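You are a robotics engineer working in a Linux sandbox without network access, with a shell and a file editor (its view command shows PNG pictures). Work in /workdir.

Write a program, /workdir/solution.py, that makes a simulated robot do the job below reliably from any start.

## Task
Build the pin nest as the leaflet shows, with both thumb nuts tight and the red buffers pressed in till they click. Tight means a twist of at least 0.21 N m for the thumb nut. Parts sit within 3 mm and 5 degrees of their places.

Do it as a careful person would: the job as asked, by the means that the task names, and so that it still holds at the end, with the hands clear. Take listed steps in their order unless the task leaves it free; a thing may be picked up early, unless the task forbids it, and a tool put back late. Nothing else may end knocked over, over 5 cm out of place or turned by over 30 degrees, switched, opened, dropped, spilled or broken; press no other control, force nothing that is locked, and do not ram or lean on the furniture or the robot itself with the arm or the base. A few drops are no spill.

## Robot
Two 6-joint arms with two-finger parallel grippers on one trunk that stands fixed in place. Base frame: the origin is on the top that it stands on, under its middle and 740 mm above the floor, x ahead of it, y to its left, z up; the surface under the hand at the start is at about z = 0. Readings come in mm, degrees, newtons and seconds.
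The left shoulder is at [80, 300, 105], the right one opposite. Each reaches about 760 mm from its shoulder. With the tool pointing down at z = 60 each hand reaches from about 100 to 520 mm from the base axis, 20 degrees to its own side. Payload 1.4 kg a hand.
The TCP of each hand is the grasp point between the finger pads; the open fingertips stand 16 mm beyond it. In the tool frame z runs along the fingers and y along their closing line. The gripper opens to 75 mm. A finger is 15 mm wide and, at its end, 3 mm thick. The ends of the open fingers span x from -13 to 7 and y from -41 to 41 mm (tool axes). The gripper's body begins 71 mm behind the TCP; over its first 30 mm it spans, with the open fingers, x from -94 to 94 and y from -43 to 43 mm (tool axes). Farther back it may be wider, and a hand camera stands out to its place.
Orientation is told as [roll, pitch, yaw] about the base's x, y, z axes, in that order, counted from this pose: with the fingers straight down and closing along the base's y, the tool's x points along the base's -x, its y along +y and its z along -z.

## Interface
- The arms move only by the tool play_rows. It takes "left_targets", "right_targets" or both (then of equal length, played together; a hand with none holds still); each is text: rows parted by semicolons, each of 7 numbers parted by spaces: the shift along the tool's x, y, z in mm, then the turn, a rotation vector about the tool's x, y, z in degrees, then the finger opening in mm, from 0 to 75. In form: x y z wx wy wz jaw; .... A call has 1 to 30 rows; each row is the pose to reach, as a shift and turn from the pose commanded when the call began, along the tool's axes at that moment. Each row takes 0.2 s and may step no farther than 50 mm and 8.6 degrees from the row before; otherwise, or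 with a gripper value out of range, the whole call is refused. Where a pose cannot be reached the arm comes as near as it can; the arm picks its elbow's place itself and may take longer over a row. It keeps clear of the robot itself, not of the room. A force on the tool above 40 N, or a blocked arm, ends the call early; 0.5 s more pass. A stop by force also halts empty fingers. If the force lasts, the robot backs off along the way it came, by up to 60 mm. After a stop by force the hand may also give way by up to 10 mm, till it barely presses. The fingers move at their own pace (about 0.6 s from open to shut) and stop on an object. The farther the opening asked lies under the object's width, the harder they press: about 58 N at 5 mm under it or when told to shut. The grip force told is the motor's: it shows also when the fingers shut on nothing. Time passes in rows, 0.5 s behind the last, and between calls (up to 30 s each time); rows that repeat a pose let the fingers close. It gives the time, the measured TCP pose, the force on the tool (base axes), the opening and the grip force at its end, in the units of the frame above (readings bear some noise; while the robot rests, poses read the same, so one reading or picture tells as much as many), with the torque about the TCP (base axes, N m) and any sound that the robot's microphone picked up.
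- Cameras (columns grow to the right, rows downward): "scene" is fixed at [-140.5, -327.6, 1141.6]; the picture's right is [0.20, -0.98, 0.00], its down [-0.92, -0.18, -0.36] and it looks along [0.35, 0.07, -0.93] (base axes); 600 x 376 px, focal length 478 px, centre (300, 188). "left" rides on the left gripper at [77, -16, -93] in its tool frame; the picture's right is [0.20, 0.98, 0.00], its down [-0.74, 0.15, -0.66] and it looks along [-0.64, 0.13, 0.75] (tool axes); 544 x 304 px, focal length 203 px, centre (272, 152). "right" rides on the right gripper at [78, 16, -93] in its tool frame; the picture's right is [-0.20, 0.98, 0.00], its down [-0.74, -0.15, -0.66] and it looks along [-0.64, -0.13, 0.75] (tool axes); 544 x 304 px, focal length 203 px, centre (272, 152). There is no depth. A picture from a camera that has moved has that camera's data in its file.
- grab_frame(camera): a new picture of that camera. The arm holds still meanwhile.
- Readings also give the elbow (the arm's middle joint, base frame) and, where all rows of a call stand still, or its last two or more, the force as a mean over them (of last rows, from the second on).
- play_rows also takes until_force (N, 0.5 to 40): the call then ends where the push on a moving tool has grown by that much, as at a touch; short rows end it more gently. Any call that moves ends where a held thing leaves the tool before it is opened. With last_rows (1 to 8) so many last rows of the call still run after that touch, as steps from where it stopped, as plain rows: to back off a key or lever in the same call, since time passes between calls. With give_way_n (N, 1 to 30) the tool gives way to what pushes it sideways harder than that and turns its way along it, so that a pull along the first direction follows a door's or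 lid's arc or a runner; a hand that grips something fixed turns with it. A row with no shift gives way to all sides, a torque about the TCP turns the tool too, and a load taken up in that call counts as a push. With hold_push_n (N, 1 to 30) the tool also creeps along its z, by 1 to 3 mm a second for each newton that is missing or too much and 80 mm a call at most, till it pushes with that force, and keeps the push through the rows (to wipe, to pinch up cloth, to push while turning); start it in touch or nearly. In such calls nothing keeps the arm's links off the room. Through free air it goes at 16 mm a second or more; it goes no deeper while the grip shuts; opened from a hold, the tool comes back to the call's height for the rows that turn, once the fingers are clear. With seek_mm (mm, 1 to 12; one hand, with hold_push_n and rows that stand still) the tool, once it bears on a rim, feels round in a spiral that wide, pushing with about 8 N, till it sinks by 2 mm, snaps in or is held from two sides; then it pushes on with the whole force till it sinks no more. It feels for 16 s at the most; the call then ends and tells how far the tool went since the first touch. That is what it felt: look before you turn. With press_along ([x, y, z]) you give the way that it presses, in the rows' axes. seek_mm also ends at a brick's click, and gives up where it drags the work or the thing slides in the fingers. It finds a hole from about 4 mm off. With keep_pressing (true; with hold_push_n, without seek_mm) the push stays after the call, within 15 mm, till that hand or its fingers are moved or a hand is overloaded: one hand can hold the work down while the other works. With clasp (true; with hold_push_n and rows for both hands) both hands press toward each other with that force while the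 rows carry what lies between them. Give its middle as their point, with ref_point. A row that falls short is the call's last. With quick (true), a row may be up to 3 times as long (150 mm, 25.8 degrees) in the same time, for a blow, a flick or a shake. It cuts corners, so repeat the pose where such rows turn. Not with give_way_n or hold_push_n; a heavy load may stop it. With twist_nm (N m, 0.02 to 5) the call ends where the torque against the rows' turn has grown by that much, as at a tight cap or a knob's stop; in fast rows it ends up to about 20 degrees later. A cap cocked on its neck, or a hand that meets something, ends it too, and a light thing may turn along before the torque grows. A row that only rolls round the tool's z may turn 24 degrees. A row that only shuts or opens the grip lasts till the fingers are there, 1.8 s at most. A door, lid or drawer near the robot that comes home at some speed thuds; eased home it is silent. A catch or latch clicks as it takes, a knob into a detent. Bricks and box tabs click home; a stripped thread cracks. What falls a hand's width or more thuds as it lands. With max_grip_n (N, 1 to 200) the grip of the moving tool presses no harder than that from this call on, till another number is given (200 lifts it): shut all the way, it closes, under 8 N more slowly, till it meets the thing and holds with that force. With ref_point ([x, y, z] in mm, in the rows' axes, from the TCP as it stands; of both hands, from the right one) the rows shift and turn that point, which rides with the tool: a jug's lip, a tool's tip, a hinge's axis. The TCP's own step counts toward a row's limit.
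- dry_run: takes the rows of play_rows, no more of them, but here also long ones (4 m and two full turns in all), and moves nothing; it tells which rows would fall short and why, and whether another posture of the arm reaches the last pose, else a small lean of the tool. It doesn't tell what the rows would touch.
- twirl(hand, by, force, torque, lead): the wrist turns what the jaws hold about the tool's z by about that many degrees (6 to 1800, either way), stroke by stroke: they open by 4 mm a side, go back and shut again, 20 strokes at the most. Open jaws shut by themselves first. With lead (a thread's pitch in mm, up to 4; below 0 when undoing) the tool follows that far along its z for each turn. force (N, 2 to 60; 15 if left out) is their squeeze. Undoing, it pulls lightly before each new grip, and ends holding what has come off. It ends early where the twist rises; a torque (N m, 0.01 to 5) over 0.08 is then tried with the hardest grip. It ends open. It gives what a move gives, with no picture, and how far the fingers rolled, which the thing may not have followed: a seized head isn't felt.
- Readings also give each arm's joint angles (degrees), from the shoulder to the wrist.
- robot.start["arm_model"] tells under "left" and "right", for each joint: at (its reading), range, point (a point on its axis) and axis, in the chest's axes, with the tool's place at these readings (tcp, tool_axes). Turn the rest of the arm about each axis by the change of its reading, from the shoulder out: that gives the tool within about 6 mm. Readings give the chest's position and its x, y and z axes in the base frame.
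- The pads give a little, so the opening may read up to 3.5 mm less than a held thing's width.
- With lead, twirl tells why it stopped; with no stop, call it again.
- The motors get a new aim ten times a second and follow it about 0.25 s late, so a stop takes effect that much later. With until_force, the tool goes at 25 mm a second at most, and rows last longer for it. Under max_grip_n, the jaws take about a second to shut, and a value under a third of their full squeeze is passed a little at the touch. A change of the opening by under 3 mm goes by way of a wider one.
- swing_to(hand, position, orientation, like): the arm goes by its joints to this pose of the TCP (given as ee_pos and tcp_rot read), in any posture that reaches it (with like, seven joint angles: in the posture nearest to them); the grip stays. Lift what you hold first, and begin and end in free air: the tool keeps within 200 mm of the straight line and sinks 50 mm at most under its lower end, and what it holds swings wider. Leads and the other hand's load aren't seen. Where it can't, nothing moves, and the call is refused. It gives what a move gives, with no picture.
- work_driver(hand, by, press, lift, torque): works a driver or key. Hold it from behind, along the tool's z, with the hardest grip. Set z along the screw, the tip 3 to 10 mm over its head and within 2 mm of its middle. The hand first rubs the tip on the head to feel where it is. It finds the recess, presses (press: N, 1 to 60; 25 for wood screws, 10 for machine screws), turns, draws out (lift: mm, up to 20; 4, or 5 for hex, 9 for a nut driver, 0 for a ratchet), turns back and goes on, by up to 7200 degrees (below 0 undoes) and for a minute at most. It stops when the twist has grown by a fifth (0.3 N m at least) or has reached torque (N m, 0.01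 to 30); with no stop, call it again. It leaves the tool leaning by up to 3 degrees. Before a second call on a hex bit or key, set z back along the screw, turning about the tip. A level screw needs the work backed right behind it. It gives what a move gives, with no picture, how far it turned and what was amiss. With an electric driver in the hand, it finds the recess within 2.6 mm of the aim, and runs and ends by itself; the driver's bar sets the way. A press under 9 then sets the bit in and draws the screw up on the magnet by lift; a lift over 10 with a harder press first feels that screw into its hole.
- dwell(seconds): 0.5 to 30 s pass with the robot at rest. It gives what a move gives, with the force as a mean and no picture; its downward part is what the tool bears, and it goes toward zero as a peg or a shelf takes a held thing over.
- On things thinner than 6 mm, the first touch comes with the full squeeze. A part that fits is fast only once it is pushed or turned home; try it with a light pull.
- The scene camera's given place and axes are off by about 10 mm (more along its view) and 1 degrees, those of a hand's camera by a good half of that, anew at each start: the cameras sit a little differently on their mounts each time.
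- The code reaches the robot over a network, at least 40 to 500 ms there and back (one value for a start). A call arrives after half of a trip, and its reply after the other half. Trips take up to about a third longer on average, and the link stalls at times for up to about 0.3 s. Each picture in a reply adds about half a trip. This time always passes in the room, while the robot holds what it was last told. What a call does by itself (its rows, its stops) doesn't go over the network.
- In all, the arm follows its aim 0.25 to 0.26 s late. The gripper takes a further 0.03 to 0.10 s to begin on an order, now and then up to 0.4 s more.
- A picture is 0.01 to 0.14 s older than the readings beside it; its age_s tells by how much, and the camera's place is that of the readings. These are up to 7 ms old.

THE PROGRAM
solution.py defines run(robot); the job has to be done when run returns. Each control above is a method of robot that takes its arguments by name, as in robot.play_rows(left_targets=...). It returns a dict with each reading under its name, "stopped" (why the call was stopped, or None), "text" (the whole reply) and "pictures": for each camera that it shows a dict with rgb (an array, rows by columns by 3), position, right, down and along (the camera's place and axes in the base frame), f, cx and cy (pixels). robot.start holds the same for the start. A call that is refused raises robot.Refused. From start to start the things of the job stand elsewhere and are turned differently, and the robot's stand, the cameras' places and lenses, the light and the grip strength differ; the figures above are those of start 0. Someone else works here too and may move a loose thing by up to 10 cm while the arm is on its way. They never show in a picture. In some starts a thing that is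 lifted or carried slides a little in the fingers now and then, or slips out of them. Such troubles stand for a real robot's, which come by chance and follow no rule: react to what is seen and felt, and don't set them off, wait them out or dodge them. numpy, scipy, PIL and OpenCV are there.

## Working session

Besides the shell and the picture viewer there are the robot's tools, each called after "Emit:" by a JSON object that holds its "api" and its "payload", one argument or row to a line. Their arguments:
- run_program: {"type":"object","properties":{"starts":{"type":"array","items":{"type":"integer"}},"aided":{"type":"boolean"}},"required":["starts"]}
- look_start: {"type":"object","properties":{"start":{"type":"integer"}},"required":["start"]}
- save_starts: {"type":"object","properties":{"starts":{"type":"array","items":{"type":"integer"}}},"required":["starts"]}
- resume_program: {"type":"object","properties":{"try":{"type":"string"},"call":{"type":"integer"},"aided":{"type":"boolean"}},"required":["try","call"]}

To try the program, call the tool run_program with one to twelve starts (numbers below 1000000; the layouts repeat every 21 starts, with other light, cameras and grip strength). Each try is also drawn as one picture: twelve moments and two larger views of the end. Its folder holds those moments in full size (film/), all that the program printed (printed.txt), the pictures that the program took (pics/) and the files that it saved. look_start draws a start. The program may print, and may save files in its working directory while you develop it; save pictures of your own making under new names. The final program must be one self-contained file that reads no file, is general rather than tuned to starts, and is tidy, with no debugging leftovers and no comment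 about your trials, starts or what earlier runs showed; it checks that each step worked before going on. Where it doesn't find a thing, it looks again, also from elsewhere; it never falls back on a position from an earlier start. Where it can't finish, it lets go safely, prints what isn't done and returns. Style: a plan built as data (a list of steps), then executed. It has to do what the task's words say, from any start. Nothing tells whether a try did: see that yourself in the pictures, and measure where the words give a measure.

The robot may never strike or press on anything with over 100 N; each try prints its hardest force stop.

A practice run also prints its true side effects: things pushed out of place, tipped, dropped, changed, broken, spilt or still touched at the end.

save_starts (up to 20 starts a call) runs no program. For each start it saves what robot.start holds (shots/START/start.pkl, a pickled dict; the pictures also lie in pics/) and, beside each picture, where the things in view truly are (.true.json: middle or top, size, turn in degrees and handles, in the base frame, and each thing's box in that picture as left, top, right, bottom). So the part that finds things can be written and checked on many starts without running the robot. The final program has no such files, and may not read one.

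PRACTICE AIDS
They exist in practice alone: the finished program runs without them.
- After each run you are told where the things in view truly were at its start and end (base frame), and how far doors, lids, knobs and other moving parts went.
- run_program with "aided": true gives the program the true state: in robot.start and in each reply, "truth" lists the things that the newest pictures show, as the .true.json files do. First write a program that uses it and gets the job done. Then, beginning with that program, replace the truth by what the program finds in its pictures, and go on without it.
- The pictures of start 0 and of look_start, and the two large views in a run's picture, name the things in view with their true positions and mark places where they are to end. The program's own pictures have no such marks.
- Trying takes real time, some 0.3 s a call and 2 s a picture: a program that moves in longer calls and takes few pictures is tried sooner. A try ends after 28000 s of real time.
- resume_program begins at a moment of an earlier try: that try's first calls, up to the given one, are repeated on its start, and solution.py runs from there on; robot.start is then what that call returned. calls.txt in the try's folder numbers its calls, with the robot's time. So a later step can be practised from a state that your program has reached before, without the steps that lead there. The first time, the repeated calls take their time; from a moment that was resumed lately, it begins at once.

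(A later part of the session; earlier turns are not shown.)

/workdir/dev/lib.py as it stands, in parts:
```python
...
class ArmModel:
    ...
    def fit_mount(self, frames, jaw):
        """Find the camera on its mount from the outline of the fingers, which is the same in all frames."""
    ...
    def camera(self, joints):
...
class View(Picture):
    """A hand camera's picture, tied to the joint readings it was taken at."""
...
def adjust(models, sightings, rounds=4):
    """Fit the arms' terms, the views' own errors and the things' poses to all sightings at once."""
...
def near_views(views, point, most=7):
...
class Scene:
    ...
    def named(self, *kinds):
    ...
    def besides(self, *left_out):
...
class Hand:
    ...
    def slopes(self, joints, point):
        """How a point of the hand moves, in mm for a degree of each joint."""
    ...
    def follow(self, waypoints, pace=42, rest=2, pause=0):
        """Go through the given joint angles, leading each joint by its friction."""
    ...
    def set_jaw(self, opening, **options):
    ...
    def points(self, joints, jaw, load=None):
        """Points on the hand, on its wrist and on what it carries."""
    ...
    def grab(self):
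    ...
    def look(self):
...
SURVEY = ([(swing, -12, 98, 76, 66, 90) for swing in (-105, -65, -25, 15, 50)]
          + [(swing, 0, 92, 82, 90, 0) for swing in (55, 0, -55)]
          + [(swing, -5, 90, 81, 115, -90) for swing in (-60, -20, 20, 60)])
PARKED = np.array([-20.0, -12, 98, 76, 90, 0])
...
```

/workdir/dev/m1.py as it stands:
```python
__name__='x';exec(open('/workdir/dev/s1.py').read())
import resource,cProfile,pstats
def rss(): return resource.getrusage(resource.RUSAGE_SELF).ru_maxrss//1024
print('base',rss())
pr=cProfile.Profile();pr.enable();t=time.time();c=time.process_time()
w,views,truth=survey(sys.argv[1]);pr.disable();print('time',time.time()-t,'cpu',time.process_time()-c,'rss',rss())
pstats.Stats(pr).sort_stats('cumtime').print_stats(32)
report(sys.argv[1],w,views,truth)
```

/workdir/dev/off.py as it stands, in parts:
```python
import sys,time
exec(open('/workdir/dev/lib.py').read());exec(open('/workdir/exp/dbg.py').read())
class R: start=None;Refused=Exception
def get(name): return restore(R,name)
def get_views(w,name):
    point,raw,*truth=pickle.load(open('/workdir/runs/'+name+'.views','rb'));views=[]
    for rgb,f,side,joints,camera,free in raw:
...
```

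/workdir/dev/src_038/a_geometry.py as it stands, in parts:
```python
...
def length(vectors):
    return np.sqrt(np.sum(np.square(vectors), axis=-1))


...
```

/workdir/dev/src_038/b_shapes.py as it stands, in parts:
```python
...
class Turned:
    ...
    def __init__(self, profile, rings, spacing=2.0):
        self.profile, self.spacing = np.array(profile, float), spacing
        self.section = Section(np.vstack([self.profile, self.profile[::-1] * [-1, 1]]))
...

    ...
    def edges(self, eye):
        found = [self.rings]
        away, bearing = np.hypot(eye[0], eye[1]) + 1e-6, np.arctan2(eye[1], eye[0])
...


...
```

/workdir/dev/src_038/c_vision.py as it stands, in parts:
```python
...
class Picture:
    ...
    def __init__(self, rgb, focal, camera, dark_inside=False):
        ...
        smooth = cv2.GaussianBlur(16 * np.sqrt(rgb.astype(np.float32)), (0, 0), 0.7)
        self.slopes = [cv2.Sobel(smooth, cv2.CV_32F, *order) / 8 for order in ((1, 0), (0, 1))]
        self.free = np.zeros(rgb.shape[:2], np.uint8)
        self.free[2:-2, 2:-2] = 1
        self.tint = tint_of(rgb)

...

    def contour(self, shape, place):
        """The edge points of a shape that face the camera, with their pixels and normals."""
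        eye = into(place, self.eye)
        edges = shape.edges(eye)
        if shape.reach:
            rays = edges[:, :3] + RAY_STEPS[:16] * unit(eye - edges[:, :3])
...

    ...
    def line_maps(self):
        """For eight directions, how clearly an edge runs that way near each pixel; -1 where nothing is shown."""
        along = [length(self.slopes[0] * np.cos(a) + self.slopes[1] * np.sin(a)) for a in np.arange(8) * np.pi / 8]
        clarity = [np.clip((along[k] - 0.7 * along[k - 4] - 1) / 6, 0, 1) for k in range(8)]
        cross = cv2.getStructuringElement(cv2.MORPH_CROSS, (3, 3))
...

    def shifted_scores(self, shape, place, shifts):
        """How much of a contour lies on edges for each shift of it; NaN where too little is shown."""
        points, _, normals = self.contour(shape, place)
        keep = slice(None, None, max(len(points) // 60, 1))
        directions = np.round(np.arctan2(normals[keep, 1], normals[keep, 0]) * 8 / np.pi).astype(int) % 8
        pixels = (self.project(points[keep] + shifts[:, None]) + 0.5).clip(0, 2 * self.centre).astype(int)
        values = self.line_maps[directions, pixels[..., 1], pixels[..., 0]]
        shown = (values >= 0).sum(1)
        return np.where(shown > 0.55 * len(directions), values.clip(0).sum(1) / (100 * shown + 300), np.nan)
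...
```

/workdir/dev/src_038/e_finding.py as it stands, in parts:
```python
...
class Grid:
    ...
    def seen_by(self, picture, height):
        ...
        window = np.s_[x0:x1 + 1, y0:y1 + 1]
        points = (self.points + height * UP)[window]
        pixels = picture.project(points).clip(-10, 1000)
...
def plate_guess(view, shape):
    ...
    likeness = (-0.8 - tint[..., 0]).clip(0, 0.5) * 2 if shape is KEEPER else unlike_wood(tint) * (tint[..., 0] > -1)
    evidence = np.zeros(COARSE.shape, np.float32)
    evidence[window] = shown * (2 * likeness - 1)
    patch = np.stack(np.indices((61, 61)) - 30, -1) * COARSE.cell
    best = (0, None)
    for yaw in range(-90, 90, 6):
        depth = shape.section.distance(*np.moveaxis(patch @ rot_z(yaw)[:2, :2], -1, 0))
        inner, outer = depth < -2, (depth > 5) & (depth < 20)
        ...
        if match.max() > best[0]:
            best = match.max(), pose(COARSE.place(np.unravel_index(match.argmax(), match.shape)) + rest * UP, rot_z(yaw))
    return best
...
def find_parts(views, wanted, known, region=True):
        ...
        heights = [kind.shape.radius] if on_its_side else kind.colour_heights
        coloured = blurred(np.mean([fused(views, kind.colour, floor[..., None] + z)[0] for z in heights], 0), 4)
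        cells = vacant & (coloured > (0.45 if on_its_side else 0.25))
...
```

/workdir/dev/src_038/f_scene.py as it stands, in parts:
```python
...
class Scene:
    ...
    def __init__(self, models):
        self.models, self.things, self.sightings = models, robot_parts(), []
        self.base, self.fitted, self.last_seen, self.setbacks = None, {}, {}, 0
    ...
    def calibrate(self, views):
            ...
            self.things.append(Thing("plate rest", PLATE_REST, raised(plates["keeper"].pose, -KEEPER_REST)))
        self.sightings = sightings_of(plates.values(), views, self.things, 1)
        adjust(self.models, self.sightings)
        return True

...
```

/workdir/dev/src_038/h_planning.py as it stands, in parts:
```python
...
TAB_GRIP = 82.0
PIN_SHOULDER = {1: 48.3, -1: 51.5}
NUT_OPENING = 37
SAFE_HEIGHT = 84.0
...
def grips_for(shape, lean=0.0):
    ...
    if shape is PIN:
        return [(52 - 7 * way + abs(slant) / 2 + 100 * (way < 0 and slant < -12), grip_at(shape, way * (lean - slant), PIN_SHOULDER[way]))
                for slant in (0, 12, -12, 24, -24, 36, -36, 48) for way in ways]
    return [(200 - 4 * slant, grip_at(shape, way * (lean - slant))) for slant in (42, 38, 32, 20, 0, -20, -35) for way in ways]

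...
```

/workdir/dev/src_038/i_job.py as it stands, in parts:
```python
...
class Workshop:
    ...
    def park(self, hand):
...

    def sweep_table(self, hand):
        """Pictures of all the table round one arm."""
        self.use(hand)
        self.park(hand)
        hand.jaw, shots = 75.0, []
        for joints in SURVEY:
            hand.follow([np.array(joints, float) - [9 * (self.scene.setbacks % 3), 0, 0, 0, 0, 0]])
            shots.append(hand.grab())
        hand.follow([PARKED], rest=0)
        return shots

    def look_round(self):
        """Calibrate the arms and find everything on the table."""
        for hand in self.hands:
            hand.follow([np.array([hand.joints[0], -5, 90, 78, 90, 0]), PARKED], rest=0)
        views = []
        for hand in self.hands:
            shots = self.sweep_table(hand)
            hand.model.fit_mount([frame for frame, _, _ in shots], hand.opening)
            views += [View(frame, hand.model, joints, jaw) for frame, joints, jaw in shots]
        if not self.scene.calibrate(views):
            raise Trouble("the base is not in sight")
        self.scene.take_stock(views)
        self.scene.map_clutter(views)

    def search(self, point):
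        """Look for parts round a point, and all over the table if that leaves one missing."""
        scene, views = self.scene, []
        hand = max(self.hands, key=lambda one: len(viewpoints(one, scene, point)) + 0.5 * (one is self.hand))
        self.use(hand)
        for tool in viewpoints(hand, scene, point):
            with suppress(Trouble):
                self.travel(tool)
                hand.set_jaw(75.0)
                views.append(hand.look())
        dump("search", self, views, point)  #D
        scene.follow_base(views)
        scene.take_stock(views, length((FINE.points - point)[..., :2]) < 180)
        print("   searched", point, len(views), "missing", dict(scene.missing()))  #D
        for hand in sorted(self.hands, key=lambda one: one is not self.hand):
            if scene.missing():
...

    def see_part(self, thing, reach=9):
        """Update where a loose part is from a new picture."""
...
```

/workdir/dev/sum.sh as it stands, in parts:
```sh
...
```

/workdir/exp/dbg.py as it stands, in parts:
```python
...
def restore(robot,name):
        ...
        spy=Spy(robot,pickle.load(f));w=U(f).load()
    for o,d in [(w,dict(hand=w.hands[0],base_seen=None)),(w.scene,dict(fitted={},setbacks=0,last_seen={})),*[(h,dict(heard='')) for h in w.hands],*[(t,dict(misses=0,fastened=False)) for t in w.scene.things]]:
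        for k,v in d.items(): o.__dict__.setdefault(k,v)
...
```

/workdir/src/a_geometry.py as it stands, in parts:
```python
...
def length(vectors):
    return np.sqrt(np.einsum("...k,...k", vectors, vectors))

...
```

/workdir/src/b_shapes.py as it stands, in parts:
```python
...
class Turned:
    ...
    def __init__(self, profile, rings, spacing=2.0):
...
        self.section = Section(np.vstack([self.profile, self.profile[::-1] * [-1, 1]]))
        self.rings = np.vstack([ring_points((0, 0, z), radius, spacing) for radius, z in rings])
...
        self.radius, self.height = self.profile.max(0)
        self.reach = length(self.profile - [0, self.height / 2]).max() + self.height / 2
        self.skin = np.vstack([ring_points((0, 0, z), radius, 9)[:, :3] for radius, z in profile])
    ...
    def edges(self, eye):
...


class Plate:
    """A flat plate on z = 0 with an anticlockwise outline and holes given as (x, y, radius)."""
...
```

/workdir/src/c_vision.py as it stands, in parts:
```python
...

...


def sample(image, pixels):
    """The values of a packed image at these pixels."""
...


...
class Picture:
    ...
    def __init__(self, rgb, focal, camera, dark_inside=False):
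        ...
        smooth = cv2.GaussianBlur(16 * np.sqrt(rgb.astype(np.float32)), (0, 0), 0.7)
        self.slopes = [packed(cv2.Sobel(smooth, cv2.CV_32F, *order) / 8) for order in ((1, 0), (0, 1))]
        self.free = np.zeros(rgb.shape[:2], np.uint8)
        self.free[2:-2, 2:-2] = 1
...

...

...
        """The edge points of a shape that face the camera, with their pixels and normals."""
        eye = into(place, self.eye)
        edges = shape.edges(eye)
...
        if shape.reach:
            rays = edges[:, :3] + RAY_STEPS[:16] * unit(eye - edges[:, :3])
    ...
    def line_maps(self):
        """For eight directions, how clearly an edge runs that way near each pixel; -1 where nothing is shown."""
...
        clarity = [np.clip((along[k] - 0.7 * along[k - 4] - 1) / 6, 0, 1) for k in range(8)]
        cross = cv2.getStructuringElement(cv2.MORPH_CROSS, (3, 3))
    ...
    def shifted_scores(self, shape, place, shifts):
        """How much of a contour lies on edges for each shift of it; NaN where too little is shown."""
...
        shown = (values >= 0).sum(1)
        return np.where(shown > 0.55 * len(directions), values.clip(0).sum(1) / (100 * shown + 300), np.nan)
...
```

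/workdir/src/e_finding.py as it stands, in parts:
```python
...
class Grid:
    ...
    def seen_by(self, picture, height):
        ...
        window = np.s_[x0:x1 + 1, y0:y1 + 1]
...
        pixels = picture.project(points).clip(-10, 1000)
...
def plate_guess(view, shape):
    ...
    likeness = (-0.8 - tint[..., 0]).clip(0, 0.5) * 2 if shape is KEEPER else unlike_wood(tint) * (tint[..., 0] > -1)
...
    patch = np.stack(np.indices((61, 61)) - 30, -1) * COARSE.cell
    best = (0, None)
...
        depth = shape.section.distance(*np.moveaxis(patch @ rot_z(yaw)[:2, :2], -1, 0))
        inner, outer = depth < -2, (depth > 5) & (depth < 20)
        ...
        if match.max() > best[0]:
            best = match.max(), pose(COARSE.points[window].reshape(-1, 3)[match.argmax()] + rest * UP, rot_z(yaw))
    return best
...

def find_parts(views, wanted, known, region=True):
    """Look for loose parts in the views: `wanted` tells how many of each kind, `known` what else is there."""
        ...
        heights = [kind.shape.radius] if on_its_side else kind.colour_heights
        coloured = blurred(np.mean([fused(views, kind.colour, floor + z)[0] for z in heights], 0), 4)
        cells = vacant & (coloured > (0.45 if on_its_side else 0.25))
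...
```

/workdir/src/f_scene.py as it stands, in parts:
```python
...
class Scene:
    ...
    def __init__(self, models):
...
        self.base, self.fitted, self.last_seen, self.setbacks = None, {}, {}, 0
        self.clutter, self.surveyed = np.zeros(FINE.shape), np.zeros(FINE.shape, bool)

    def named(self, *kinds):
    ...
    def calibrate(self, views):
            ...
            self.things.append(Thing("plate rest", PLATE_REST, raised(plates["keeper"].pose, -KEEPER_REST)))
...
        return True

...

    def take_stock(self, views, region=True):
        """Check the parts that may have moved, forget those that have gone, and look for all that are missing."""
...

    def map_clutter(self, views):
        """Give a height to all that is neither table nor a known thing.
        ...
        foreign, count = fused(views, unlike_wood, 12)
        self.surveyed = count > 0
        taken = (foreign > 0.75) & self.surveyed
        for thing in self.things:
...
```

```bash
cd /workdir && cp -r src dev/src_038 && grep -n "\.tint\|\.slopes\[\|sample(\|sightings" src/*.py | cut -c1-170 && python3 - <<'E'
def sub(p,a,b):
    s=open(p).read();assert s.count(a)==1,(p,a,s.count(a));open(p,'w').write(s.replace(a,b))
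# vectorised flanks
sub('src/b_shapes.py',"""        self.radius, self.height = self.profile.max(0)
        self.reach = length(self.profile""","""        self.flanks = np.vstack([line_points(a, b, spacing) for a, b in zip(self.profile, self.profile[1:]) if b[1] > a[1] + 1.5])
        self.radius, self.height = self.profile.max(0)
        self.reach = length(self.profile""")
sub('src/b_shapes.py',"self.profile, self.spacing = np.array(profile, float), spacing","self.profile = np.array(profile, float)")
s=open('src/b_shapes.py').read()
a=s.index("        found = [self.rings]");b=s.index("class Plate")
s=s[:a]+"""        radius, z, outward, upward = self.flanks.T
        cosine = (radius + outward / upward * (eye[2] - z)) / (np.hypot(eye[0], eye[1]) + 1e-6)
        angles = np.arctan2(eye[1], eye[0]) + np.arccos(cosine.clip(-1, 1)) * [[-1], [1]]
        c, s = np.cos(angles), np.sin(angles)
        grazed = np.stack(np.broadcast_arrays(radius * c, radius * s, z, outward * c, outward * s, upward), -1)
        return np.vstack([self.rings, *grazed[:, np.abs(cosine) < 0.95]])


"""+s[b:]
open('src/b_shapes.py','w').write(s)
sub('src/c_vision.py',"""def sample(image, pixels):
    return cv2.remap(image, pixels.astype(np.float32), None, cv2.INTER_LINEAR, borderMode=cv2.BORDER_REPLICATE)
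""","""def packed(image):
    return np.round(image * 256).clip(-32767, 32767).astype(np.int16)


def sample(image, pixels):
    \"\"\"The values of a packed image at these pixels.\"\"\"
    return cv2.remap(image, pixels.astype(np.float32), None, cv2.INTER_LINEAR, borderMode=cv2.BORDER_REPLICATE) / np.float32(256)
""")
sub('src/c_vision.py',"[cv2.Sobel(smooth, cv2.CV_32F, *order) / 8 for","[packed(cv2.Sobel(smooth, cv2.CV_32F, *order) / 8) for")
sub('src/c_vision.py',"self.tint = tint_of(rgb)","self.tint = packed(tint_of(rgb))")
sub('src/c_vision.py',"""        along = [length(self.slopes[0] * np.cos(a) + self.slopes[1] * np.sin(a)) for a in np.arange(8) * np.pi / 8]
""","""        right, down = np.float32(self.slopes) / 256
        along = [length(right * c + down * s) for c, s in np.float32([rot_z(22.5 * k)[:2, 0] for k in range(8)])]
""")
sub('src/c_vision.py',"""    def contour(self, shape, place):
        \"\"\"The edge points of a shape that face the camera, with their pixels and normals.\"\"\"
        eye = into(place, self.eye)
        edges = shape.edges(eye)
""","""    def contour(self, shape, place, most=1000):
        \"\"\"The edge points of a shape that face the camera, with their pixels and normals.\"\"\"
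        eye = into(place, self.eye)
        edges = shape.edges(eye)
        edges = edges[::max(len(edges) // most, 1)]
""")
sub('src/c_vision.py',"""        points, _, normals = self.contour(shape, place)
        keep = slice(None, None, max(len(points) // 60, 1))
        directions = np.round(np.arctan2(normals[keep, 1], normals[keep, 0]) * 8 / np.pi).astype(int) % 8
        pixels = (self.project(points[keep] + shifts[:, None]) + 0.5).clip(0, 2 * self.centre).astype(int)
        values = self.line_maps[directions, pixels[..., 1], pixels[..., 0]]
""","""        points, _, normals = self.contour(shape, place, 80)
        directions = np.round(np.arctan2(normals[:, 1], normals[:, 0]) * 8 / np.pi).astype(int) % 8
        x, y, depth = np.float32(into(self.camera, points).T[:, None]) + np.float32(shifts @ self.camera[:3, :3]).T[..., None]
        scale = np.float32(self.focal) / np.maximum(depth, 1)
        columns, rows = ((one * scale + middle + 0.5).clip(0, 2 * middle).astype(int) for one, middle in zip((x, y), self.centre.tolist()))
        values = self.line_maps[directions, rows, columns]
""")
sub('src/a_geometry.py',"return np.sqrt(np.sum(np.square(vectors), axis=-1))","return np.sqrt(np.einsum(\"...k,...k\", vectors, vectors))")
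sub('src/e_finding.py',"points = (self.points + height * UP)[window]","points = self.points[window] + np.broadcast_to(height, self.shape)[window][..., None] * UP")
sub('src/e_finding.py',"floor[..., None] + z","floor + z")
sub('src/e_finding.py',"""    evidence = np.zeros(COARSE.shape, np.float32)
    evidence[window] = shown * (2 * likeness - 1)
    patch = np.stack(np.indices((61, 61)) - 30, -1) * COARSE.cell
    best = (0, None)
    for yaw in range(-90, 90, 6):
""","""    evidence = np.float32(shown * (2 * likeness - 1))
    patch = np.stack(np.indices((61, 61)) - 30, -1) * COARSE.cell
    best = (0, None)
    for yaw in range(-90, 90 * (shape is not HOLDER), 6) if np.sum(evidence > 0) > 100 else ():
""")
sub('src/e_finding.py',"pose(COARSE.place(np.unravel_index(match.argmax(), match.shape)) + rest * UP, rot_z(yaw))","pose(COARSE.points[window].reshape(-1, 3)[match.argmax()] + rest * UP, rot_z(yaw))")
sub('src/f_scene.py',"""        self.sightings = sightings_of(plates.values(), views, self.things, 1)
        adjust(self.models, self.sightings)
""","""        adjust(self.models, sightings_of(plates.values(), views, self.things, 1))
""")
sub('src/f_scene.py',"self.models, self.things, self.sightings = models, robot_parts(), []","self.models, self.things = models, robot_parts()")
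E
python3 build.py && python3 dev/m1.py 036_start77 | cut -c1-140 | grep -v "^$" | head -30
```

```text
src/c_vision.py:9:def sample(image, pixels):
src/c_vision.py:40:        self.tint = tint_of(rgb)
src/c_vision.py:95:        along = [length(self.slopes[0] * np.cos(a) + self.slopes[1] * np.sin(a)) for a in np.arange(8) * np.pi / 8]
src/c_vision.py:112:        across = sum(sample(self.slopes[k], pixels) * normals[:, k, None, None] for k in (0, 1))
src/d_calibration.py:90:def adjust(models, sightings, rounds=4):
src/d_calibration.py:91:    """Fit the arms' terms, the views' own errors and the things' poses to all sightings at once."""
src/d_calibration.py:92:    views = list(dict.fromkeys(sighting.view for sighting in sightings))
src/d_calibration.py:93:    things = list(dict.fromkeys(sighting.thing for sighting in sightings))
src/d_calibration.py:111:        for view, thing, relative, information in sightings:
src/e_finding.py:35:        return window, sample(picture.tint, pixels), picture.shows(pixels) & (length((points - picture.eye)[..., :2]) < span)
src/e_finding.py:93:    """The plates that the views show, and the sightings that agree on them."""
src/e_finding.py:94:    plates, sightings = {}, []
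src/e_finding.py:104:            sightings.append(view.sighting(plates[kind], fit._replace(pose=place)))
src/e_finding.py:105:    return plates, sightings
src/e_finding.py:108:def sightings_of(things, views, others, slack):
src/e_finding.py:225:    return kind.colour(sample(view.tint, pixels[None])[0])[shown].mean() if shown.any() else 0.0
src/e_finding.py:231:    return np.mean(1 - unlike_wood(sample(view.tint, pixels[None])))
src/f_scene.py:28:        self.models, self.things, self.sightings = models, robot_parts(), []
src/f_scene.py:50:        plates, sightings = find_plates(views)
src/f_scene.py:51:        if "base" not in plates or {sighting.view.model for sighting in sightings} != set(self.models):
src/f_scene.py:54:            adjust(self.models, sightings)
src/f_scene.py:58:                sightings = sightings_of(plates.values(), views, self.things, slack)
src/f_scene.py:63:                                                  for s in sightings if s.thing is base))
src/f_scene.py:67:        self.sightings = sightings_of(plates.values(), views, self.things, 1)
src/f_scene.py:68:        adjust(self.models, self.sightings)
base 162
time 27.561368942260742 cpu 27.348876653 rss 317
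         8202270 function calls (8201796 primitive calls) in 27.559 seconds
   Ordered by: cumulative time
   List reduced from 483 to 32 due to restriction <32>
   ncalls  tottime  percall  cumtime  percall filename:lineno(function)
        1    0.000    0.000   27.561   27.561 <string>:10(survey)
        1    0.000    0.000   27.550   27.550 <string>:1685(look_round)
        1    0.000    0.000   22.116   22.116 <string>:13(ts)
        1    0.000    0.000   22.116   22.116 <string>:1040(take_stock)
        1    0.056    0.056   19.638   19.638 <string>:894(find_parts)
        6    0.228    0.038   11.483    1.914 <string>:839(sweep)
    20670    4.735    0.000   10.712    0.001 <string>:462(shifted_scores)
     1457    0.306    0.000    6.074    0.004 <string>:497(fit_outline)
    25734    0.924    0.000    5.431    0.000 <string>:428(contour)
       13    0.186    0.014    5.115    0.393 <string>:812(fused)
      384    1.060    0.003    4.961    0.013 <string>:677(seen_by)
        1    0.000    0.000    4.028    4.028 <string>:971(calibrate)
     5064    0.569    0.000    3.738    0.001 <string>:441(outline)
      184    0.011    0.000    3.605    0.020 <string>:882(judge)
        1    0.000    0.000    2.918    2.918 <string>:740(find_plates)
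       72    0.001    0.000    2.916    0.041 <string>:707(spot_plate)
       72    0.070    0.001    2.608    0.036 <string>:690(plate_guess)
        1    0.001    0.001    2.415    2.415 <string>:1022(find_in_seats)
    71047    1.490    0.000    2.189    0.000 <string>:406(project)
     1320    2.150    0.002    2.150    0.002 {filter2D}
    30754    0.574    0.000    1.859    0.000 <string>:238(distance)
    25040    0.727    0.000    1.760    0.000 <string>:241(edges)
    37008    1.033    0.000    1.721    0.000 <string>:220(distance)
```

```bash
cd /workdir && export OMP_NUM_THREADS=1 OPENBLAS_NUM_THREADS=1 && (timeout 560 python3 dev/s1.py 035_start63 035_start69 035_start71 035_start72 035_start73 035_start74 036_start75 > v/s1a.txt 2>&1 & timeout 560 python3 dev/s1.py 036_start76 036_start77 036_start78 036_start80 036_start81 036_start82 036_start83 > v/s1b.txt 2>&1; wait); cat v/s1a.txt v/s1b.txt | cut -c1-200
```

```text
035_start63 off [-8. -0. -0.] missing {} [] lowest [(0.69, 'steel pin', 1), (0.7, 'steel pin', 2), (0.72, 'steel pin', 1)] far 3
035_start69 off [ 4. -0. -0.] missing {} [] lowest [(0.67, 'steel pin', 1), (0.69, 'steel pin', 0), (0.7, 'steel pin', 0)] far 2
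035_start71 off [-9.  1. -0.] missing {} [] lowest [(0.63, 'steel pin', 1), (0.64, 'steel pin', 2), (0.65, 'steel pin', 0)] far 2
035_start72 off [-16.  -1.  -0.] missing {} [] lowest [(0.65, 'steel pin', 3), (0.66, 'steel pin', 4), (0.67, 'steel pin', 8)] far 8
035_start73 off [-6. -1. -0.] missing {} [] lowest [(0.71, 'steel pin', 0), (0.71, 'steel pin', 2), (0.73, 'brass pin', 1)] far 3
035_start74 off [ 6. -2. -0.] missing {} [] lowest [(0.7, 'steel pin', 0), (0.7, 'steel pin', 2), (0.72, 'steel pin', 2)] far 3
036_start75 off [-0.  2. -0.] missing {} [] lowest [(0.56, 'steel pin', 2), (0.56, 'steel pin', 2), (0.56, 'steel pin', 2)] far 4
036_start76 off [ 1.  3. -0.] missing {} [] lowest [(0.68, 'steel pin', 1), (0.69, 'steel pin', 2), (0.7, 'steel pin', 3)] far 3
036_start77 off [ 6.  0. -0.] missing {} [] lowest [(0.71, 'steel pin', 2), (0.73, 'steel pin', 1), (0.74, 'steel pin', 1)] far 2
036_start78 off [-0. -2. -0.] missing {} [] lowest [(0.67, 'steel pin', 2), (0.7, 'steel pin', 2), (0.71, 'steel pin', 1)] far 3
036_start80 off [ 2.  1. -0.] missing {} [] lowest [(0.64, 'steel pin', 2), (0.71, 'steel pin', 0), (0.71, 'steel pin', 1)] far 2
036_start81 off [ 2. -1. -0.] missing {} [] lowest [(0.66, 'steel pin', 2), (0.67, 'steel pin', 1), (0.69, 'steel pin', 0)] far 2
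036_start82 off [-11.   0.  -0.] missing {} [] lowest [(0.7, 'steel pin', 0), (0.7, 'steel pin', 1), (0.73, 'steel pin', 1)] far 2
036_start83 off [ 9.  3. -0.] missing {} [] lowest [(0.66, 'steel pin', 4), (0.66, 'steel pin', 4), (0.68, 'steel pin', 2)] far 7
```

```bash
cd /workdir && ls runs/037_start94 runs/037_start96 runs/037_start99 | grep -E "^d.*pkl|^x|:" | tr '\n' ' '; bash dev/sum.sh 037_start94 | head -50
```

```text
runs/037_start94: d0076_search.pkl d0100_search.pkl d0121_search.pkl d0145_search.pkl d0175_search.pkl d0201_sweep.pkl d0226_sweep.pkl d0237_search.pkl d0263_sweep.pkl d0288_sweep.pkl d0299_search.pkl d0325_sweep.pkl d0350_sweep.pkl d0361_search.pkl d0387_sweep.pkl d0412_sweep.pkl x0065.pkl x0089.pkl x0113.pkl x0134.pkl x0164.pkl x0226.pkl x0288.pkl x0350.pkl x0412.pkl runs/037_start96: d0085_search.pkl d0106_search.pkl d0124_search.pkl d0145_search.pkl d0166_search.pkl d0181_search.pkl d0202_search.pkl x0065.pkl x0077.pkl x0098.pkl x0119.pkl x0137.pkl x0158.pkl x0176.pkl x0194.pkl x0215.pkl runs/037_start99: d0189_search.pkl d0209_search.pkl x0178.pkl x0201.pkl x0217.pkl x0218.pkl x0219.pkl x0220.pkl x0221.pkl x0222.pkl x0223.pkl #### 037_start94
base [ 304. -100.    9.] 0; keeper [ 373. -369.   20.] 0; holder [354. 157.   9.] 0; stud [ 304. -195.   33.] 0; stud [303.  -5.  33.] 0; plate rest [
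== brass pin in the middle hole  t 94.2 call 52 real 143
   chose 64.2 left [496.52 114.65  15.16] lean 99.5 tilt 112.0 spin -1.5
brass pin in the middle hole: the hand does not get to the brass pin
== brass pin in the middle hole upset t 142.7 call 65 real 181
   searched [506.48 109.2   66.24] 3 missing {}
== brass pin in the middle hole  t 160.4 call 76 real 196
   chose 91.6 left [495.92 114.86  10.52] lean 101.3 tilt 112.0 spin -1.2
brass pin in the middle hole: the hand does not get to the brass pin
== brass pin in the middle hole upset t 183.8 call 89 real 218
   searched [505.7  111.07  70.22] 3 missing {}
== brass pin in the middle hole  t 201.2 call 100 real 235
   chose 124.1 left [495.78 112.96  10.92] lean 101.0 tilt 124.0 spin 2.0
brass pin in the middle hole: the hand does not get to the brass pin
== brass pin in the middle hole upset t 222.1 call 113 real 252
   searched [498.58 113.7   28.42] 2 missing {}
== brass pin in the middle hole  t 234.6 call 121 real 263
   chose 147.2 left [495.53 113.73  15.31] lean 101.1 tilt 112.0 spin -4.6
brass pin in the middle hole: the hand does not get to the brass pin
== brass pin in the middle hole upset t 256.9 call 134 real 282
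   searched [509.1  108.75  72.  ] 3 missing {}
== brass pin in the middle hole  t 275.0 call 145 real 296
   chose 183.6 left [496.19 111.04  11.69] lean 100.7 tilt 112.0 spin -11.7
brass pin in the middle hole: stopped in row 1 (left hand): the held thing left the tool; the commanded pose is now the measured one
== brass pin in the middle hole upset t 308.5 call 164 real 326
   searched [328.73 301.81  65.71] 3 missing {'brass pin': 1}
   swept; missing {'brass pin': 1}
   swept; missing {'brass pin': 1}
== brass pin in the middle hole  t 427.3 call 226 real 435
brass pin in the middle hole: no brass pin is in sight and in reach
== brass pin in the middle hole upset t 427.3 call 226 real 435
   searched [331.08 313.78  58.93] 3 missing {'brass pin': 1}
   swept; missing {'brass pin': 1}
   swept; missing {'brass pin': 1}
== brass pin in the middle hole  t 550.3 call 288 real 552
brass pin in the middle hole: no brass pin is in sight and in reach
== brass pin in the middle hole upset t 550.3 call 288 real 552
   searched [331.08 313.78  58.93] 3 missing {'brass pin': 1}
   swept; missing {'brass pin': 1}
   swept; missing {'brass pin': 1}
== brass pin in the middle hole  t 671.9 call 350 real 670
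brass pin in the middle hole: no brass pin is in sight and in reach
== brass pin in the middle hole upset t 671.9 call 350 real 670
   searched [331.08 313.78  58.93] 3 missing {'brass pin': 1}
   swept; missing {'brass pin': 1}
   swept; missing {'brass pin': 1, 'steel pin': 1}
== brass pin in the middle hole  t 793.3 call 412 real 811
brass pin in the middle hole: no brass pin is in sight and in reach
LEFT ['brass pin in the middle hole', 'steel pin 1 in its hole', 'steel pin 2 in its hole', 'steel pin 3 in its hole', 'steel pin 4 in its hole', 'ste
```

```bash
cd /workdir && cat > dev/k1.py <<'E'
exec(open('/workdir/dev/off.py').read())
name=sys.argv[1];w=get(name+'.pkl');point,views,truth=get_views(w,name)
print(point,w.scene.last_seen,[(t['name'],t['centre'],t.get('tilt')) for t in truth if t.get('tilt',0)>5])
p=np.array(eval(sys.argv[2]),float);ims=[]
for v in near_views(views,p,6):
    u=v.project(p).astype(int);im=cv2.copyMakeBorder(v.rgb[...,::-1],90,90,90,90,cv2.BORDER_CONSTANT)[u[1]+10:u[1]+170,u[0]+10:u[0]+170]
    ims.append(cv2.resize(im,None,fx=2,fy=2,interpolation=cv2.INTER_CUBIC))
cv2.imwrite('/workdir/v/a.png',np.hstack(ims))
E
python3 dev/k1.py 037_start94/d0237_search "(344,330,23)"
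```

```text
[331.08 313.78  58.93] {'brass pin': array([331.08, 313.78,  58.93])} []
```

View /workdir/v/a.png

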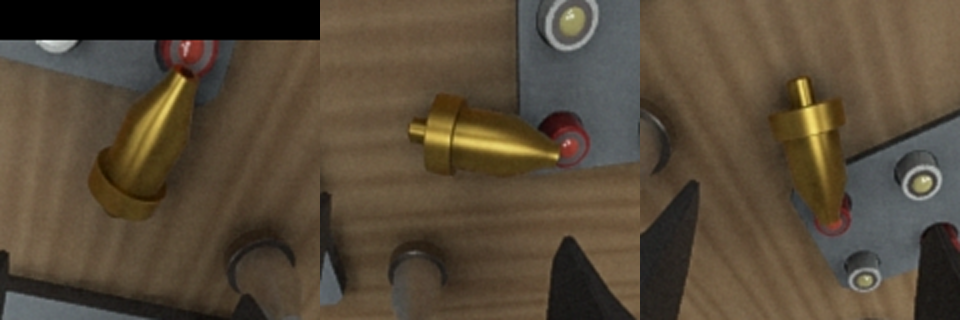

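```bash
cd /workdir && python3 - <<'E'
def sub(p,a,b):
    s=open(p).read();assert s.count(a)==1,(p,a,s.count(a));open(p,'w').write(s.replace(a,b))
p='src/e_finding.py';s=open(p).read()
a=s.index("def find_parts(")
s=s[:a]+'''def likely_places(views, kind, heights, least, cells, others):
    """The points on the floor of those cells over which the views show the colour of a kind of part."""
    floor = floor_under(FINE.points, others)
    coloured = blurred(np.mean([fused(views, kind.colour, floor + height)[0] for height in heights], 0), 4)
    cells = cells & (coloured > least) & (np.indices(FINE.shape).sum(0) % 2 > 0)
    points = FINE.points[cells] + floor[cells, None] * UP
    for other in others:
        points = points[other.distance(points + 9 * UP) > 0.45 * kind.shape.radius]
    return points


def surest(views, name, guesses, number, others, doubt=None):
    """Up to this number of parts that the views surely show near the guessed poses."""
    kind, candidates, found = KINDS[name], [], []
    for guess in guesses:
        chosen = near_views(views, guess[:3, 3])
        place = guess if doubt is None else fit_outline(chosen, kind.shape, guess, doubt, (6, 5, 4), others).pose
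        place = fit_outline(chosen, kind.shape, place, resting_doubt(place, 3), (3, 3, 2, 2), others).pose
        candidates.append((judge(chosen, kind, place, others), Thing(name, kind.shape, place)))
    print("   sure of", name, sorted((round(c[0], 2), c[1].middle.round().tolist(), round(lean_of(c[1].pose))) for c in candidates)[::-1][:number + 2])  #D
    for sureness, thing in sorted(candidates, key=lambda candidate: -candidate[0]):
        skin = out_of(thing.pose, thing.shape.skin)
        if sureness > 0.55 and skin[:, 2].min() > -8 and all(other.distance(skin).min() > -7 for other in found):
            found.append(thing)
    return found[:number]


def find_parts(views, wanted, known, region=True):
    """Look for loose parts in the views: `wanted` tells how many of each kind, `known` what else is there."""
    foreign, count = fused(views, unlike_wood, 12)
    in_reach = np.min([length(FINE.points - arm_foot(side)) for side in SIDES.values()], 0) < 640
    vacant = region & in_reach & (count > 0) & ((blurred(foreign, 20) < 0.7) | (floor_under(FINE.points, known) > 0))
    found = []
    for turn, (name, kind) in itertools.product(range(3), KINDS.items()):
        number = wanted[name] - sum(thing.kind == name for thing in found)
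        if number <= 0 or turn >= len(kind.leans):
            continue
        others, on_its_side = [*known, *found], kind.leans[turn] % 180 > 0
        rests = [pose(axes=rot_z(yaw)) @ resting(kind.shape, kind.leans[turn]) for yaw in range(0, 360, 12 if on_its_side else 360)]
        heights, least = ([kind.shape.radius], 0.45) if on_its_side else (kind.colour_heights, 0.25)
        points = likely_places(views, kind, heights, least, vacant, others)
        found += surest(views, name, sweep(views, kind.shape, rests, points, number + 10), number, others)
    return found


def find_askew(views, name, point, others):
    """Look round a point for a part that leans on something or lies on top of it."""
    kind = KINDS[name]
    points = likely_places(views, kind, kind.shape.radius + np.array([0, 12]), 0.35, length((FINE.points - point)[..., :2]) < 130, others)
    guesses = []
    for lift in (0, 9, 18):
        rests = [pose(lift * UP, rot_z(yaw)) @ resting(kind.shape, lean) for lean in range(0, 181, 20)
                 for yaw in np.linspace(0, 360, int(22 * np.sin(lean * DEG)) + 1, endpoint=False)]
        guesses += sweep(views, kind.shape, rests, points, 12)
    return surest(views, name, guesses, 1, others, spread(5, 5, 6, 12, 12, 12))
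'''
open(p,'w').write(s)
E
python3 build.py && cat > dev/k2.py <<'E'
exec(open('/workdir/dev/off.py').read())
for name in sys.argv[1:]:
    w=get(name+'.pkl');point,views,truth=get_views(w,name);t=time.time()
    for kind in KINDS:
        f=find_askew(views,kind,point,w.scene.things);print(name,kind,[(o.middle,lean_of(o.pose)) for o in f],round(time.time()-t))
E
OMP_NUM_THREADS=1 python3 dev/k2.py 037_start94/d0237_search > v/k2a.txt & OMP_NUM_THREADS=1 python3 dev/k2.py 037_start94/d0263_sweep; wait; cat v/k2a.txt
```

```text
   sure of brass pin [(0.78, [337.0, 332.0, 19.0], 72), (0.78, [337.0, 332.0, 19.0], 72), (0.44, [342.0, 347.0, 18.0], 64)]
037_start94/d0263_sweep brass pin [(array([337.12, 331.53,  19.46]), np.float64(72.43710905124237))] 5
   sure of steel pin [(0.43, [319.0, 360.0, 19.0], 90), (0.42, [320.0, 364.0, 13.0], 89), (0.37, [320.0, 363.0, 30.0], 88)]
037_start94/d0263_sweep steel pin [] 16
   sure of sleeve [(0.41, [292.0, 368.0, 13.0], 171), (0.4, [341.0, 421.0, 17.0], 176), (0.4, [292.0, 369.0, 15.0], 8)]
037_start94/d0263_sweep sleeve [] 25
   sure of nut [(0.45, [273.0, 216.0, 3.0], 64), (0.42, [309.0, 356.0, 15.0], 100), (0.42, [293.0, 354.0, 22.0], 98)]
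037_start94/d0263_sweep nut [] 31
   sure of buffer [(0.37, [343.0, 373.0, 18.0], 160), (0.32, [344.0, 373.0, 17.0], 161), (0.31, [342.0, 370.0, 6.0], 2)]
037_start94/d0263_sweep buffer [] 33
   sure of brass pin [(0.76, [336.0, 331.0, 20.0], 73), (0.36, [342.0, 347.0, 21.0], 79), (0.35, [325.0, 315.0, 35.0], 22)]
037_start94/d0237_search brass pin [(array([336.15, 331.34,  20.43]), np.float64(73.09064119767547))] 3
   sure of steel pin [(0.41, [335.0, 437.0, 23.0], 67), (0.37, [319.0, 363.0, 13.0], 92), (0.36, [317.0, 356.0, 27.0], 101)]
037_start94/d0237_search steel pin [] 9
   sure of sleeve [(0.48, [288.0, 363.0, 26.0], 18), (0.47, [293.0, 365.0, 27.0], 156), (0.45, [423.0, 225.0, 47.0], 125)]
037_start94/d0237_search sleeve [] 13
   sure of nut [(0.81, [308.0, 239.0, 2.0], 56), (0.8, [349.0, 239.0, 3.0], 56), (0.8, [334.0, 239.0, 2.0], 56)]
037_start94/d0237_search nut [(array([359.01, 241.79,   7.02]), np.float64(55.1890788784454))] 17
   sure of buffer [(0.61, [245.0, 357.0, 24.0], 4), (0.47, [246.0, 357.0, 20.0], 139), (0.47, [241.0, 355.0, 30.0], 34)]
037_start94/d0237_search buffer [(array([245.21, 357.42,  23.93]), np.float64(4.204977101231292))] 18
```

```bash
cd /workdir && python3 - <<'E'
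def sub(p,a,b):
    s=open(p).read();assert s.count(a)==1,(p,a,s.count(a));open(p,'w').write(s.replace(a,b))
p='src/e_finding.py'
sub(p,'''def surest(views, name, guesses, number, others, doubt=None):
    """Up to this number of parts that the views surely show near the guessed poses."""
''','''def surest(views, name, guesses, others, doubt=None):
    """The parts that the views surely show near the guessed poses, the surest first."""
''')
sub(p,"[::-1][:number + 2])","[::-1][:7])")
sub(p,"""        if sureness > 0.55 and skin[:, 2].min() > -8 and all(other.distance(skin).min() > -7 for other in found):
            found.append(thing)
    return found[:number]
""","""        if sureness > 0.55 and skin[:, 2].min() > -8 and all(other.distance(skin).min() > -6 for other in [*others, *found]):
            found.append(thing)
    return found
""")
sub(p,'''def find_parts(views, wanted, known, region=True):
    """Look for loose parts in the views: `wanted` tells how many of each kind, `known` what else is there."""
''','''def find_parts(views, wanted, known, region):
    """Look for loose parts at rest in a region: `wanted` tells how many of each kind, `known` what else is there."""
''')
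sub(p,"number + 10), number, others)","number + 10), others)[:number]")
sub(p,"return surest(views, name, guesses, 1, others, spread","return surest(views, name, guesses, others, spread")
sub(p,'"""Look round a point for a part that leans on something or lies on top of it."""','"""Look round a point for parts that lean on something or lie on top of it."""')
sub(p,"[..., :2]) < 130, others)","[..., :2]) < 150, others)")
p='src/f_scene.py';s=open(p).read()
a=s.index("    def take_stock(");b=s.index("    def map_clutter(")
s=s[:a]+'''    def check_round(self, point, views):
        """Check the parts near a point that may have moved, and forget those that have gone."""
        for thing in self.loose(*KINDS, "keeper") + [self.fitted[seat] for seat in NUT_SEATS + BUFFER_SEATS if seat in self.fitted]:
            if not thing.fastened and length((thing.place - point)[:2]) < 220:
                if (place := self.seen_again(thing, views)) is None:
                    self.forget(thing)
                else:
                    thing.pose = place

    def add_found(self, things):
        """Take up new parts; the clutter must make room for them."""
        self.things += things
        for thing in things:
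            self.clutter[thing.distance(FINE.points + thing.middle[2] * UP) < 20] = 0
        self.note_seated()

    def take_stock(self, views, region=True):
        """Look for all that is missing; within the clutter only for what has never been found."""
        if "keeper" in self.missing():
            self.things += find_keeper(views, self.things)
        self.find_in_seats(views)
        self.add_found(find_parts(views, self.missing(), self.things, region & (self.clutter == 0)))
        if never_found := self.missing() & self.overlooked:
            self.add_found(find_parts(views, never_found, self.things, region & (self.clutter > 0)))
            self.overlooked &= self.missing()

    def find_fallen(self, views):
        """Look for missing parts in any posture near where they were last seen."""
        for name, point in self.last_seen.items():
            if name in KINDS and name in self.missing():
                found = find_askew(views, name, point, self.things)
                self.add_found([thing for thing in found if not self.clutter[FINE.cells(out_of(thing.pose, thing.shape.skin))].all()][:1])

'''+s[b:]
open(p,'w').write(s)
sub(p,"        self.clutter, self.surveyed = np.zeros(FINE.shape), np.zeros(FINE.shape, bool)\n","        self.clutter, self.surveyed, self.overlooked = np.zeros(FINE.shape), np.zeros(FINE.shape, bool), Counter()\n")
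sub(p,"        self.surveyed = count > 0\n","        self.surveyed, self.overlooked = count > 0, self.missing()\n")
p='src/i_job.py';s=open(p).read()
a=s.index("    def sweep_table(");b=s.index("    def see_part(")
s=s[:a]+'''    def sweep_table(self, hand):
        """Views of all the table round one arm, from other places after each setback."""
        self.use(hand)
        self.park(hand)
        hand.jaw, shots = 75.0, []
        for joints in SURVEY:
            hand.follow([np.array(joints, float) - [9 * (self.scene.setbacks % 3), 0, 0, 0, 0, 0]])
            shots.append(hand.grab())
        hand.follow([PARKED], rest=0)
        if self.scene.base is None:
            hand.model.fit_mount([frame for frame, _, _ in shots], hand.opening)
        return [View(frame, hand.model, joints, jaw) for frame, joints, jaw in shots]

    def look_round(self):
        """Calibrate the arms and find everything on the table."""
        scene, views = self.scene, []
        for hand in self.hands:
            hand.follow([np.array([hand.joints[0], -5, 90, 78, 90, 0]), PARKED], rest=0)
        for scene.setbacks in range(3):
            views += [view for hand in self.hands for view in self.sweep_table(hand)]
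            if scene.base or scene.calibrate(views):
                scene.take_stock(views)
            if not scene.missing():
                break
        if scene.base is None:
            raise Trouble("the base is not in sight")
        scene.map_clutter(views)

    def search(self, point):
        """Look for parts round a point, and all over the table if that leaves one missing."""
        scene, views = self.scene, []
        hand = max(self.hands, key=lambda one: len(viewpoints(one, scene, point)) + 0.5 * (one is self.hand))
        self.use(hand)
        for tool in viewpoints(hand, scene, point):
            with suppress(Trouble):
                self.travel(tool)
                hand.set_jaw(75.0)
                views.append(hand.look())
        dump("search", self, views, point)  #D
        scene.follow_base(views)
        scene.check_round(point, views)
        scene.take_stock(views, length((FINE.points - point)[..., :2]) < 180)
        print("   searched", point, len(views), "missing", dict(scene.missing()))  #D
        for hand in sorted(self.hands, key=lambda one: one is not self.hand):
            if scene.missing():
                views += self.sweep_table(hand)
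                dump("sweep", self, views, point)  #D
                scene.take_stock(views)
                print("   swept; missing", dict(scene.missing()))  #D
        scene.find_fallen(views)
        compare(self)  #D

'''+s[b:]
open(p,'w').write(s)
sub('src/h_planning.py',"""        return [(52 - 7 * way + abs(slant) / 2 + 100 * (way < 0 and slant < -12), grip_at(shape, way * (lean - slant), PIN_SHOULDER[way]))
                for slant in (0, 12, -12, 24, -24, 36, -36, 48) for way in ways]
""","""        return [(effort + abs(slant) / 2, grip_at(shape, way * (lean - slant), height))
                for slant in (0, 12, -12, 24, -24, 36, -36, 48) for way in ways
                for effort, height in ((52 - 7 * way + 100 * (way < 0 and slant < -12), PIN_SHOULDER[way]), (220, PIN_COLLAR))]
""")
sub('src/h_planning.py',"PIN_SHOULDER = {1: 48.3, -1: 51.5}\n","PIN_SHOULDER, PIN_COLLAR = {1: 48.3, -1: 51.5}, 19.0\n")
sub('exp/dbg.py',"dict(fitted={},setbacks=0,last_seen={})","dict(fitted={},setbacks=0,last_seen={},overlooked=Counter())")
E
python3 build.py && cat > dev/k2.py <<'E'
exec(open('/workdir/dev/off.py').read())
for name in sys.argv[1:]:
    w=get(name+'.pkl');point,views,truth=get_views(w,name);t=time.time();sc=w.scene
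    for kind in KINDS:
        f=find_askew(views,kind,point,sc.things);print(name,kind,[(o.middle,lean_of(o.pose),sc.clutter[FINE.cells(out_of(o.pose, o.shape.skin))].all()) for o in f],round(time.time()-t))
    sc.find_fallen(views);print(sc.missing());h,t,tool=choose_part(w.hands,sc,PIN_SEATS[0]);print(into(t.pose,tool[:3,3]))
E
OMP_NUM_THREADS=1 python3 dev/k2.py 037_start94/d0237_search | cut -c1-250 & OMP_NUM_THREADS=1 python3 dev/s1.py 036_start75 036_start77 | cut -c1-200; wait
```

```text
   sure of brass pin [(0.76, [336.0, 331.0, 20.0], 73), (0.36, [342.0, 347.0, 21.0], 79), (0.35, [325.0, 315.0, 35.0], 22), (0.34, [330.0, 332.0, 38.0], 41), (0.31, [340.0, 337.0, 35.0], 101), (0.31, [329.0, 334.0, 46.0], 38), (0.29, [344.0, 331.0, 3
037_start94/d0237_search brass pin [(array([336.15, 331.34,  20.43]), np.float64(73.09064119767547), np.False_)] 3
   sure of steel pin [(0.42, [363.0, 466.0, 39.0], 157), (0.41, [335.0, 437.0, 23.0], 67), (0.4, [358.0, 464.0, 44.0], 160), (0.37, [367.0, 464.0, 43.0], 147), (0.37, [343.0, 467.0, 43.0], 44), (0.37, [319.0, 363.0, 13.0], 92), (0.36, [317.0, 356.0, 
037_start94/d0237_search steel pin [] 9
   sure of sleeve [(0.71, [421.0, 202.0, 48.0], 124), (0.63, [421.0, 193.0, 49.0], 124), (0.48, [288.0, 363.0, 26.0], 18), (0.47, [293.0, 365.0, 27.0], 156), (0.42, [232.0, 373.0, 9.0], 56), (0.41, [344.0, 429.0, 9.0], 130), (0.35, [344.0, 424.0, 16.
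037_start94/d0237_search sleeve [(array([421.14, 202.05,  48.37]), np.float64(124.10242035509172), np.False_), (array([420.59, 193.22,  48.82]), np.float64(123.78748942447281), np.False_)] 15
   sure of nut [(0.81, [308.0, 239.0, 2.0], 56), (0.8, [349.0, 239.0, 3.0], 56), (0.8, [334.0, 239.0, 2.0], 56), (0.79, [359.0, 242.0, 7.0], 55), (0.78, [329.0, 239.0, 2.0], 56), (0.77, [349.0, 240.0, 5.0], 57), (0.77, [299.0, 240.0, 4.0], 56)]
037_start94/d0237_search nut [(array([359.01, 241.79,   7.02]), np.float64(55.1890788784454), np.False_)] 19
   sure of buffer [(0.61, [245.0, 357.0, 24.0], 4), (0.47, [246.0, 357.0, 20.0], 139), (0.47, [241.0, 355.0, 30.0], 34), (0.44, [231.0, 420.0, 10.0], 39), (0.39, [250.0, 362.0, 28.0], 28), (0.38, [250.0, 353.0, 33.0], 5), (0.37, [251.0, 350.0, 39.0],
037_start94/d0237_search buffer [(array([245.21, 357.42,  23.93]), np.float64(4.204977101231292), np.False_)] 21
   sure of brass pin [(0.76, [336.0, 331.0, 20.0], 73), (0.36, [342.0, 347.0, 21.0], 79), (0.35, [325.0, 315.0, 35.0], 22), (0.34, [330.0, 332.0, 38.0], 41), (0.31, [340.0, 337.0, 35.0], 101), (0.31, [329.0, 334.0, 46.0], 38), (0.29, [344.0, 331.0, 3
Counter()
   chose 62.961420322708875 left [336.15 331.34  20.43] lean 73.09064119767547 tilt 74.99999999999999 spin -5.4442784787271865e-14
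[-5.8   0.05 49.85]
036_start75 off [-0.  2. -0.] missing {} ['MISSED buffer [195.0, -155.0, 15.0] tilt 0', 'FALSE buffer [177. -99.  15.] lean 0'] lowest [(0.56, 'steel pin', 2), (0.56, 'steel pin', 2), (0.56, 'steel pi
036_start77 off [ 6.  0. -0.] missing {} ['MISSED buffer [104.0, -499.0, 15.0] tilt 0', 'FALSE buffer [ 287. -521.   14.] lean 0'] lowest [(0.71, 'steel pin', 2), (0.73, 'steel pin', 1), (0.74, 'steel
```

```bash
cd /workdir && cat > dev/k3.py <<'E'
exec(open('/workdir/dev/off.py').read())
def crops(views,p,shape=None,place=None,others=(),n=4,h=50,z=3):
    ims=[]
    for v in near_views(views,p,n):
        u=v.project(p).astype(int);im=cv2.resize(cv2.copyMakeBorder(v.rgb[...,::-1],100,100,100,100,cv2.BORDER_CONSTANT)[u[1]+100-h:u[1]+100+h,u[0]+100-h:u[0]+100+h],None,fx=z,fy=z,interpolation=cv2.INTER_CUBIC)
        if shape:
            for q in v.outline(shape,place,others)[1]: cv2.circle(im,tuple(np.round((q-u+h+.5)*z).astype(int).tolist()),1,(0,255,0),-1)
        ims.append(im)
    return np.hstack(ims+[np.zeros((2*h*z,2*h*z,3),np.uint8)]*(n-len(ims)))
if __name__=='__main__':
    rows=[]
    name='037_start94/d0237_search';w=get(name+'.pkl');point,views,truth=get_views(w,name)
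    for kind in ('nut','sleeve'):
        o=find_askew(views,kind,point,w.scene.things)[0];rows.append(crops(views,o.middle,o.shape,o.pose,w.scene.things,h=40))
    for name,ps in (('036_start75/survey',[(195,-155,15),(177,-99,15)]),('036_start77/survey',[(110,-499,15),(287,-521,14)])):
        w=get(name+'.pkl');point,views,truth=get_views(w,name)
        rows.append(np.hstack([crops(views,np.array(p,float),n=2,h=40) for p in ps]))
        print([(t['name'],t['centre']) for t in truth if 'buffer' in t['name'] or 'module' in t['name']])
        for b in w.scene.named('buffer'): print(b.middle,sorted((round(float(o.distance(out_of(b.pose,BUFFER.skin)).min()),1),o.kind) for o in w.scene.besides(b))[:2])
    cv2.imwrite('/workdir/v/a.png',np.vstack(rows))
E
python3 dev/k3.py | grep -v "sure of" | cut -c1-400
```

```text
[('push-in buffer', [195.0, -155.0, 15.0]), ('push-in buffer', [176.0, -100.0, 15.0]), ('buffer holder', [195.0, -285.0, 8.0]), ('red light module', [200.0, 516.0, 15.0]), ('red light module', [199.0, 566.0, 15.0]), ('red light module', [300.0, 520.0, 15.0]), ('white light module', [250.0, 517.0, 15.0]), ('module holder', [249.0, 543.0, 5.0])]
[177.12 -98.91  14.53] [(29.8, 'arm'), (29.8, 'arm')]
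[ 196.78 -154.36   13.85] [(29.8, 'arm'), (29.8, 'arm')]
[('push-in buffer', [279.0, -522.0, 15.0]), ('push-in buffer', [104.0, -499.0, 15.0]), ('buffer holder', [245.0, -635.0, 8.0]), ('red light module', [300.0, 215.0, 15.0]), ('white light module', [350.0, 215.0, 15.0]), ('white light module', [300.0, 165.0, 15.0]), ('red light module', [250.0, 165.0, 15.0]), ('red light module', [350.0, 165.0, 15.0])]
[ 286.71 -521.52   14.41] [(29.8, 'arm'), (29.8, 'arm')]
[ 110.67 -499.26   15.97] [(29.8, 'arm'), (29.8, 'arm')]
```

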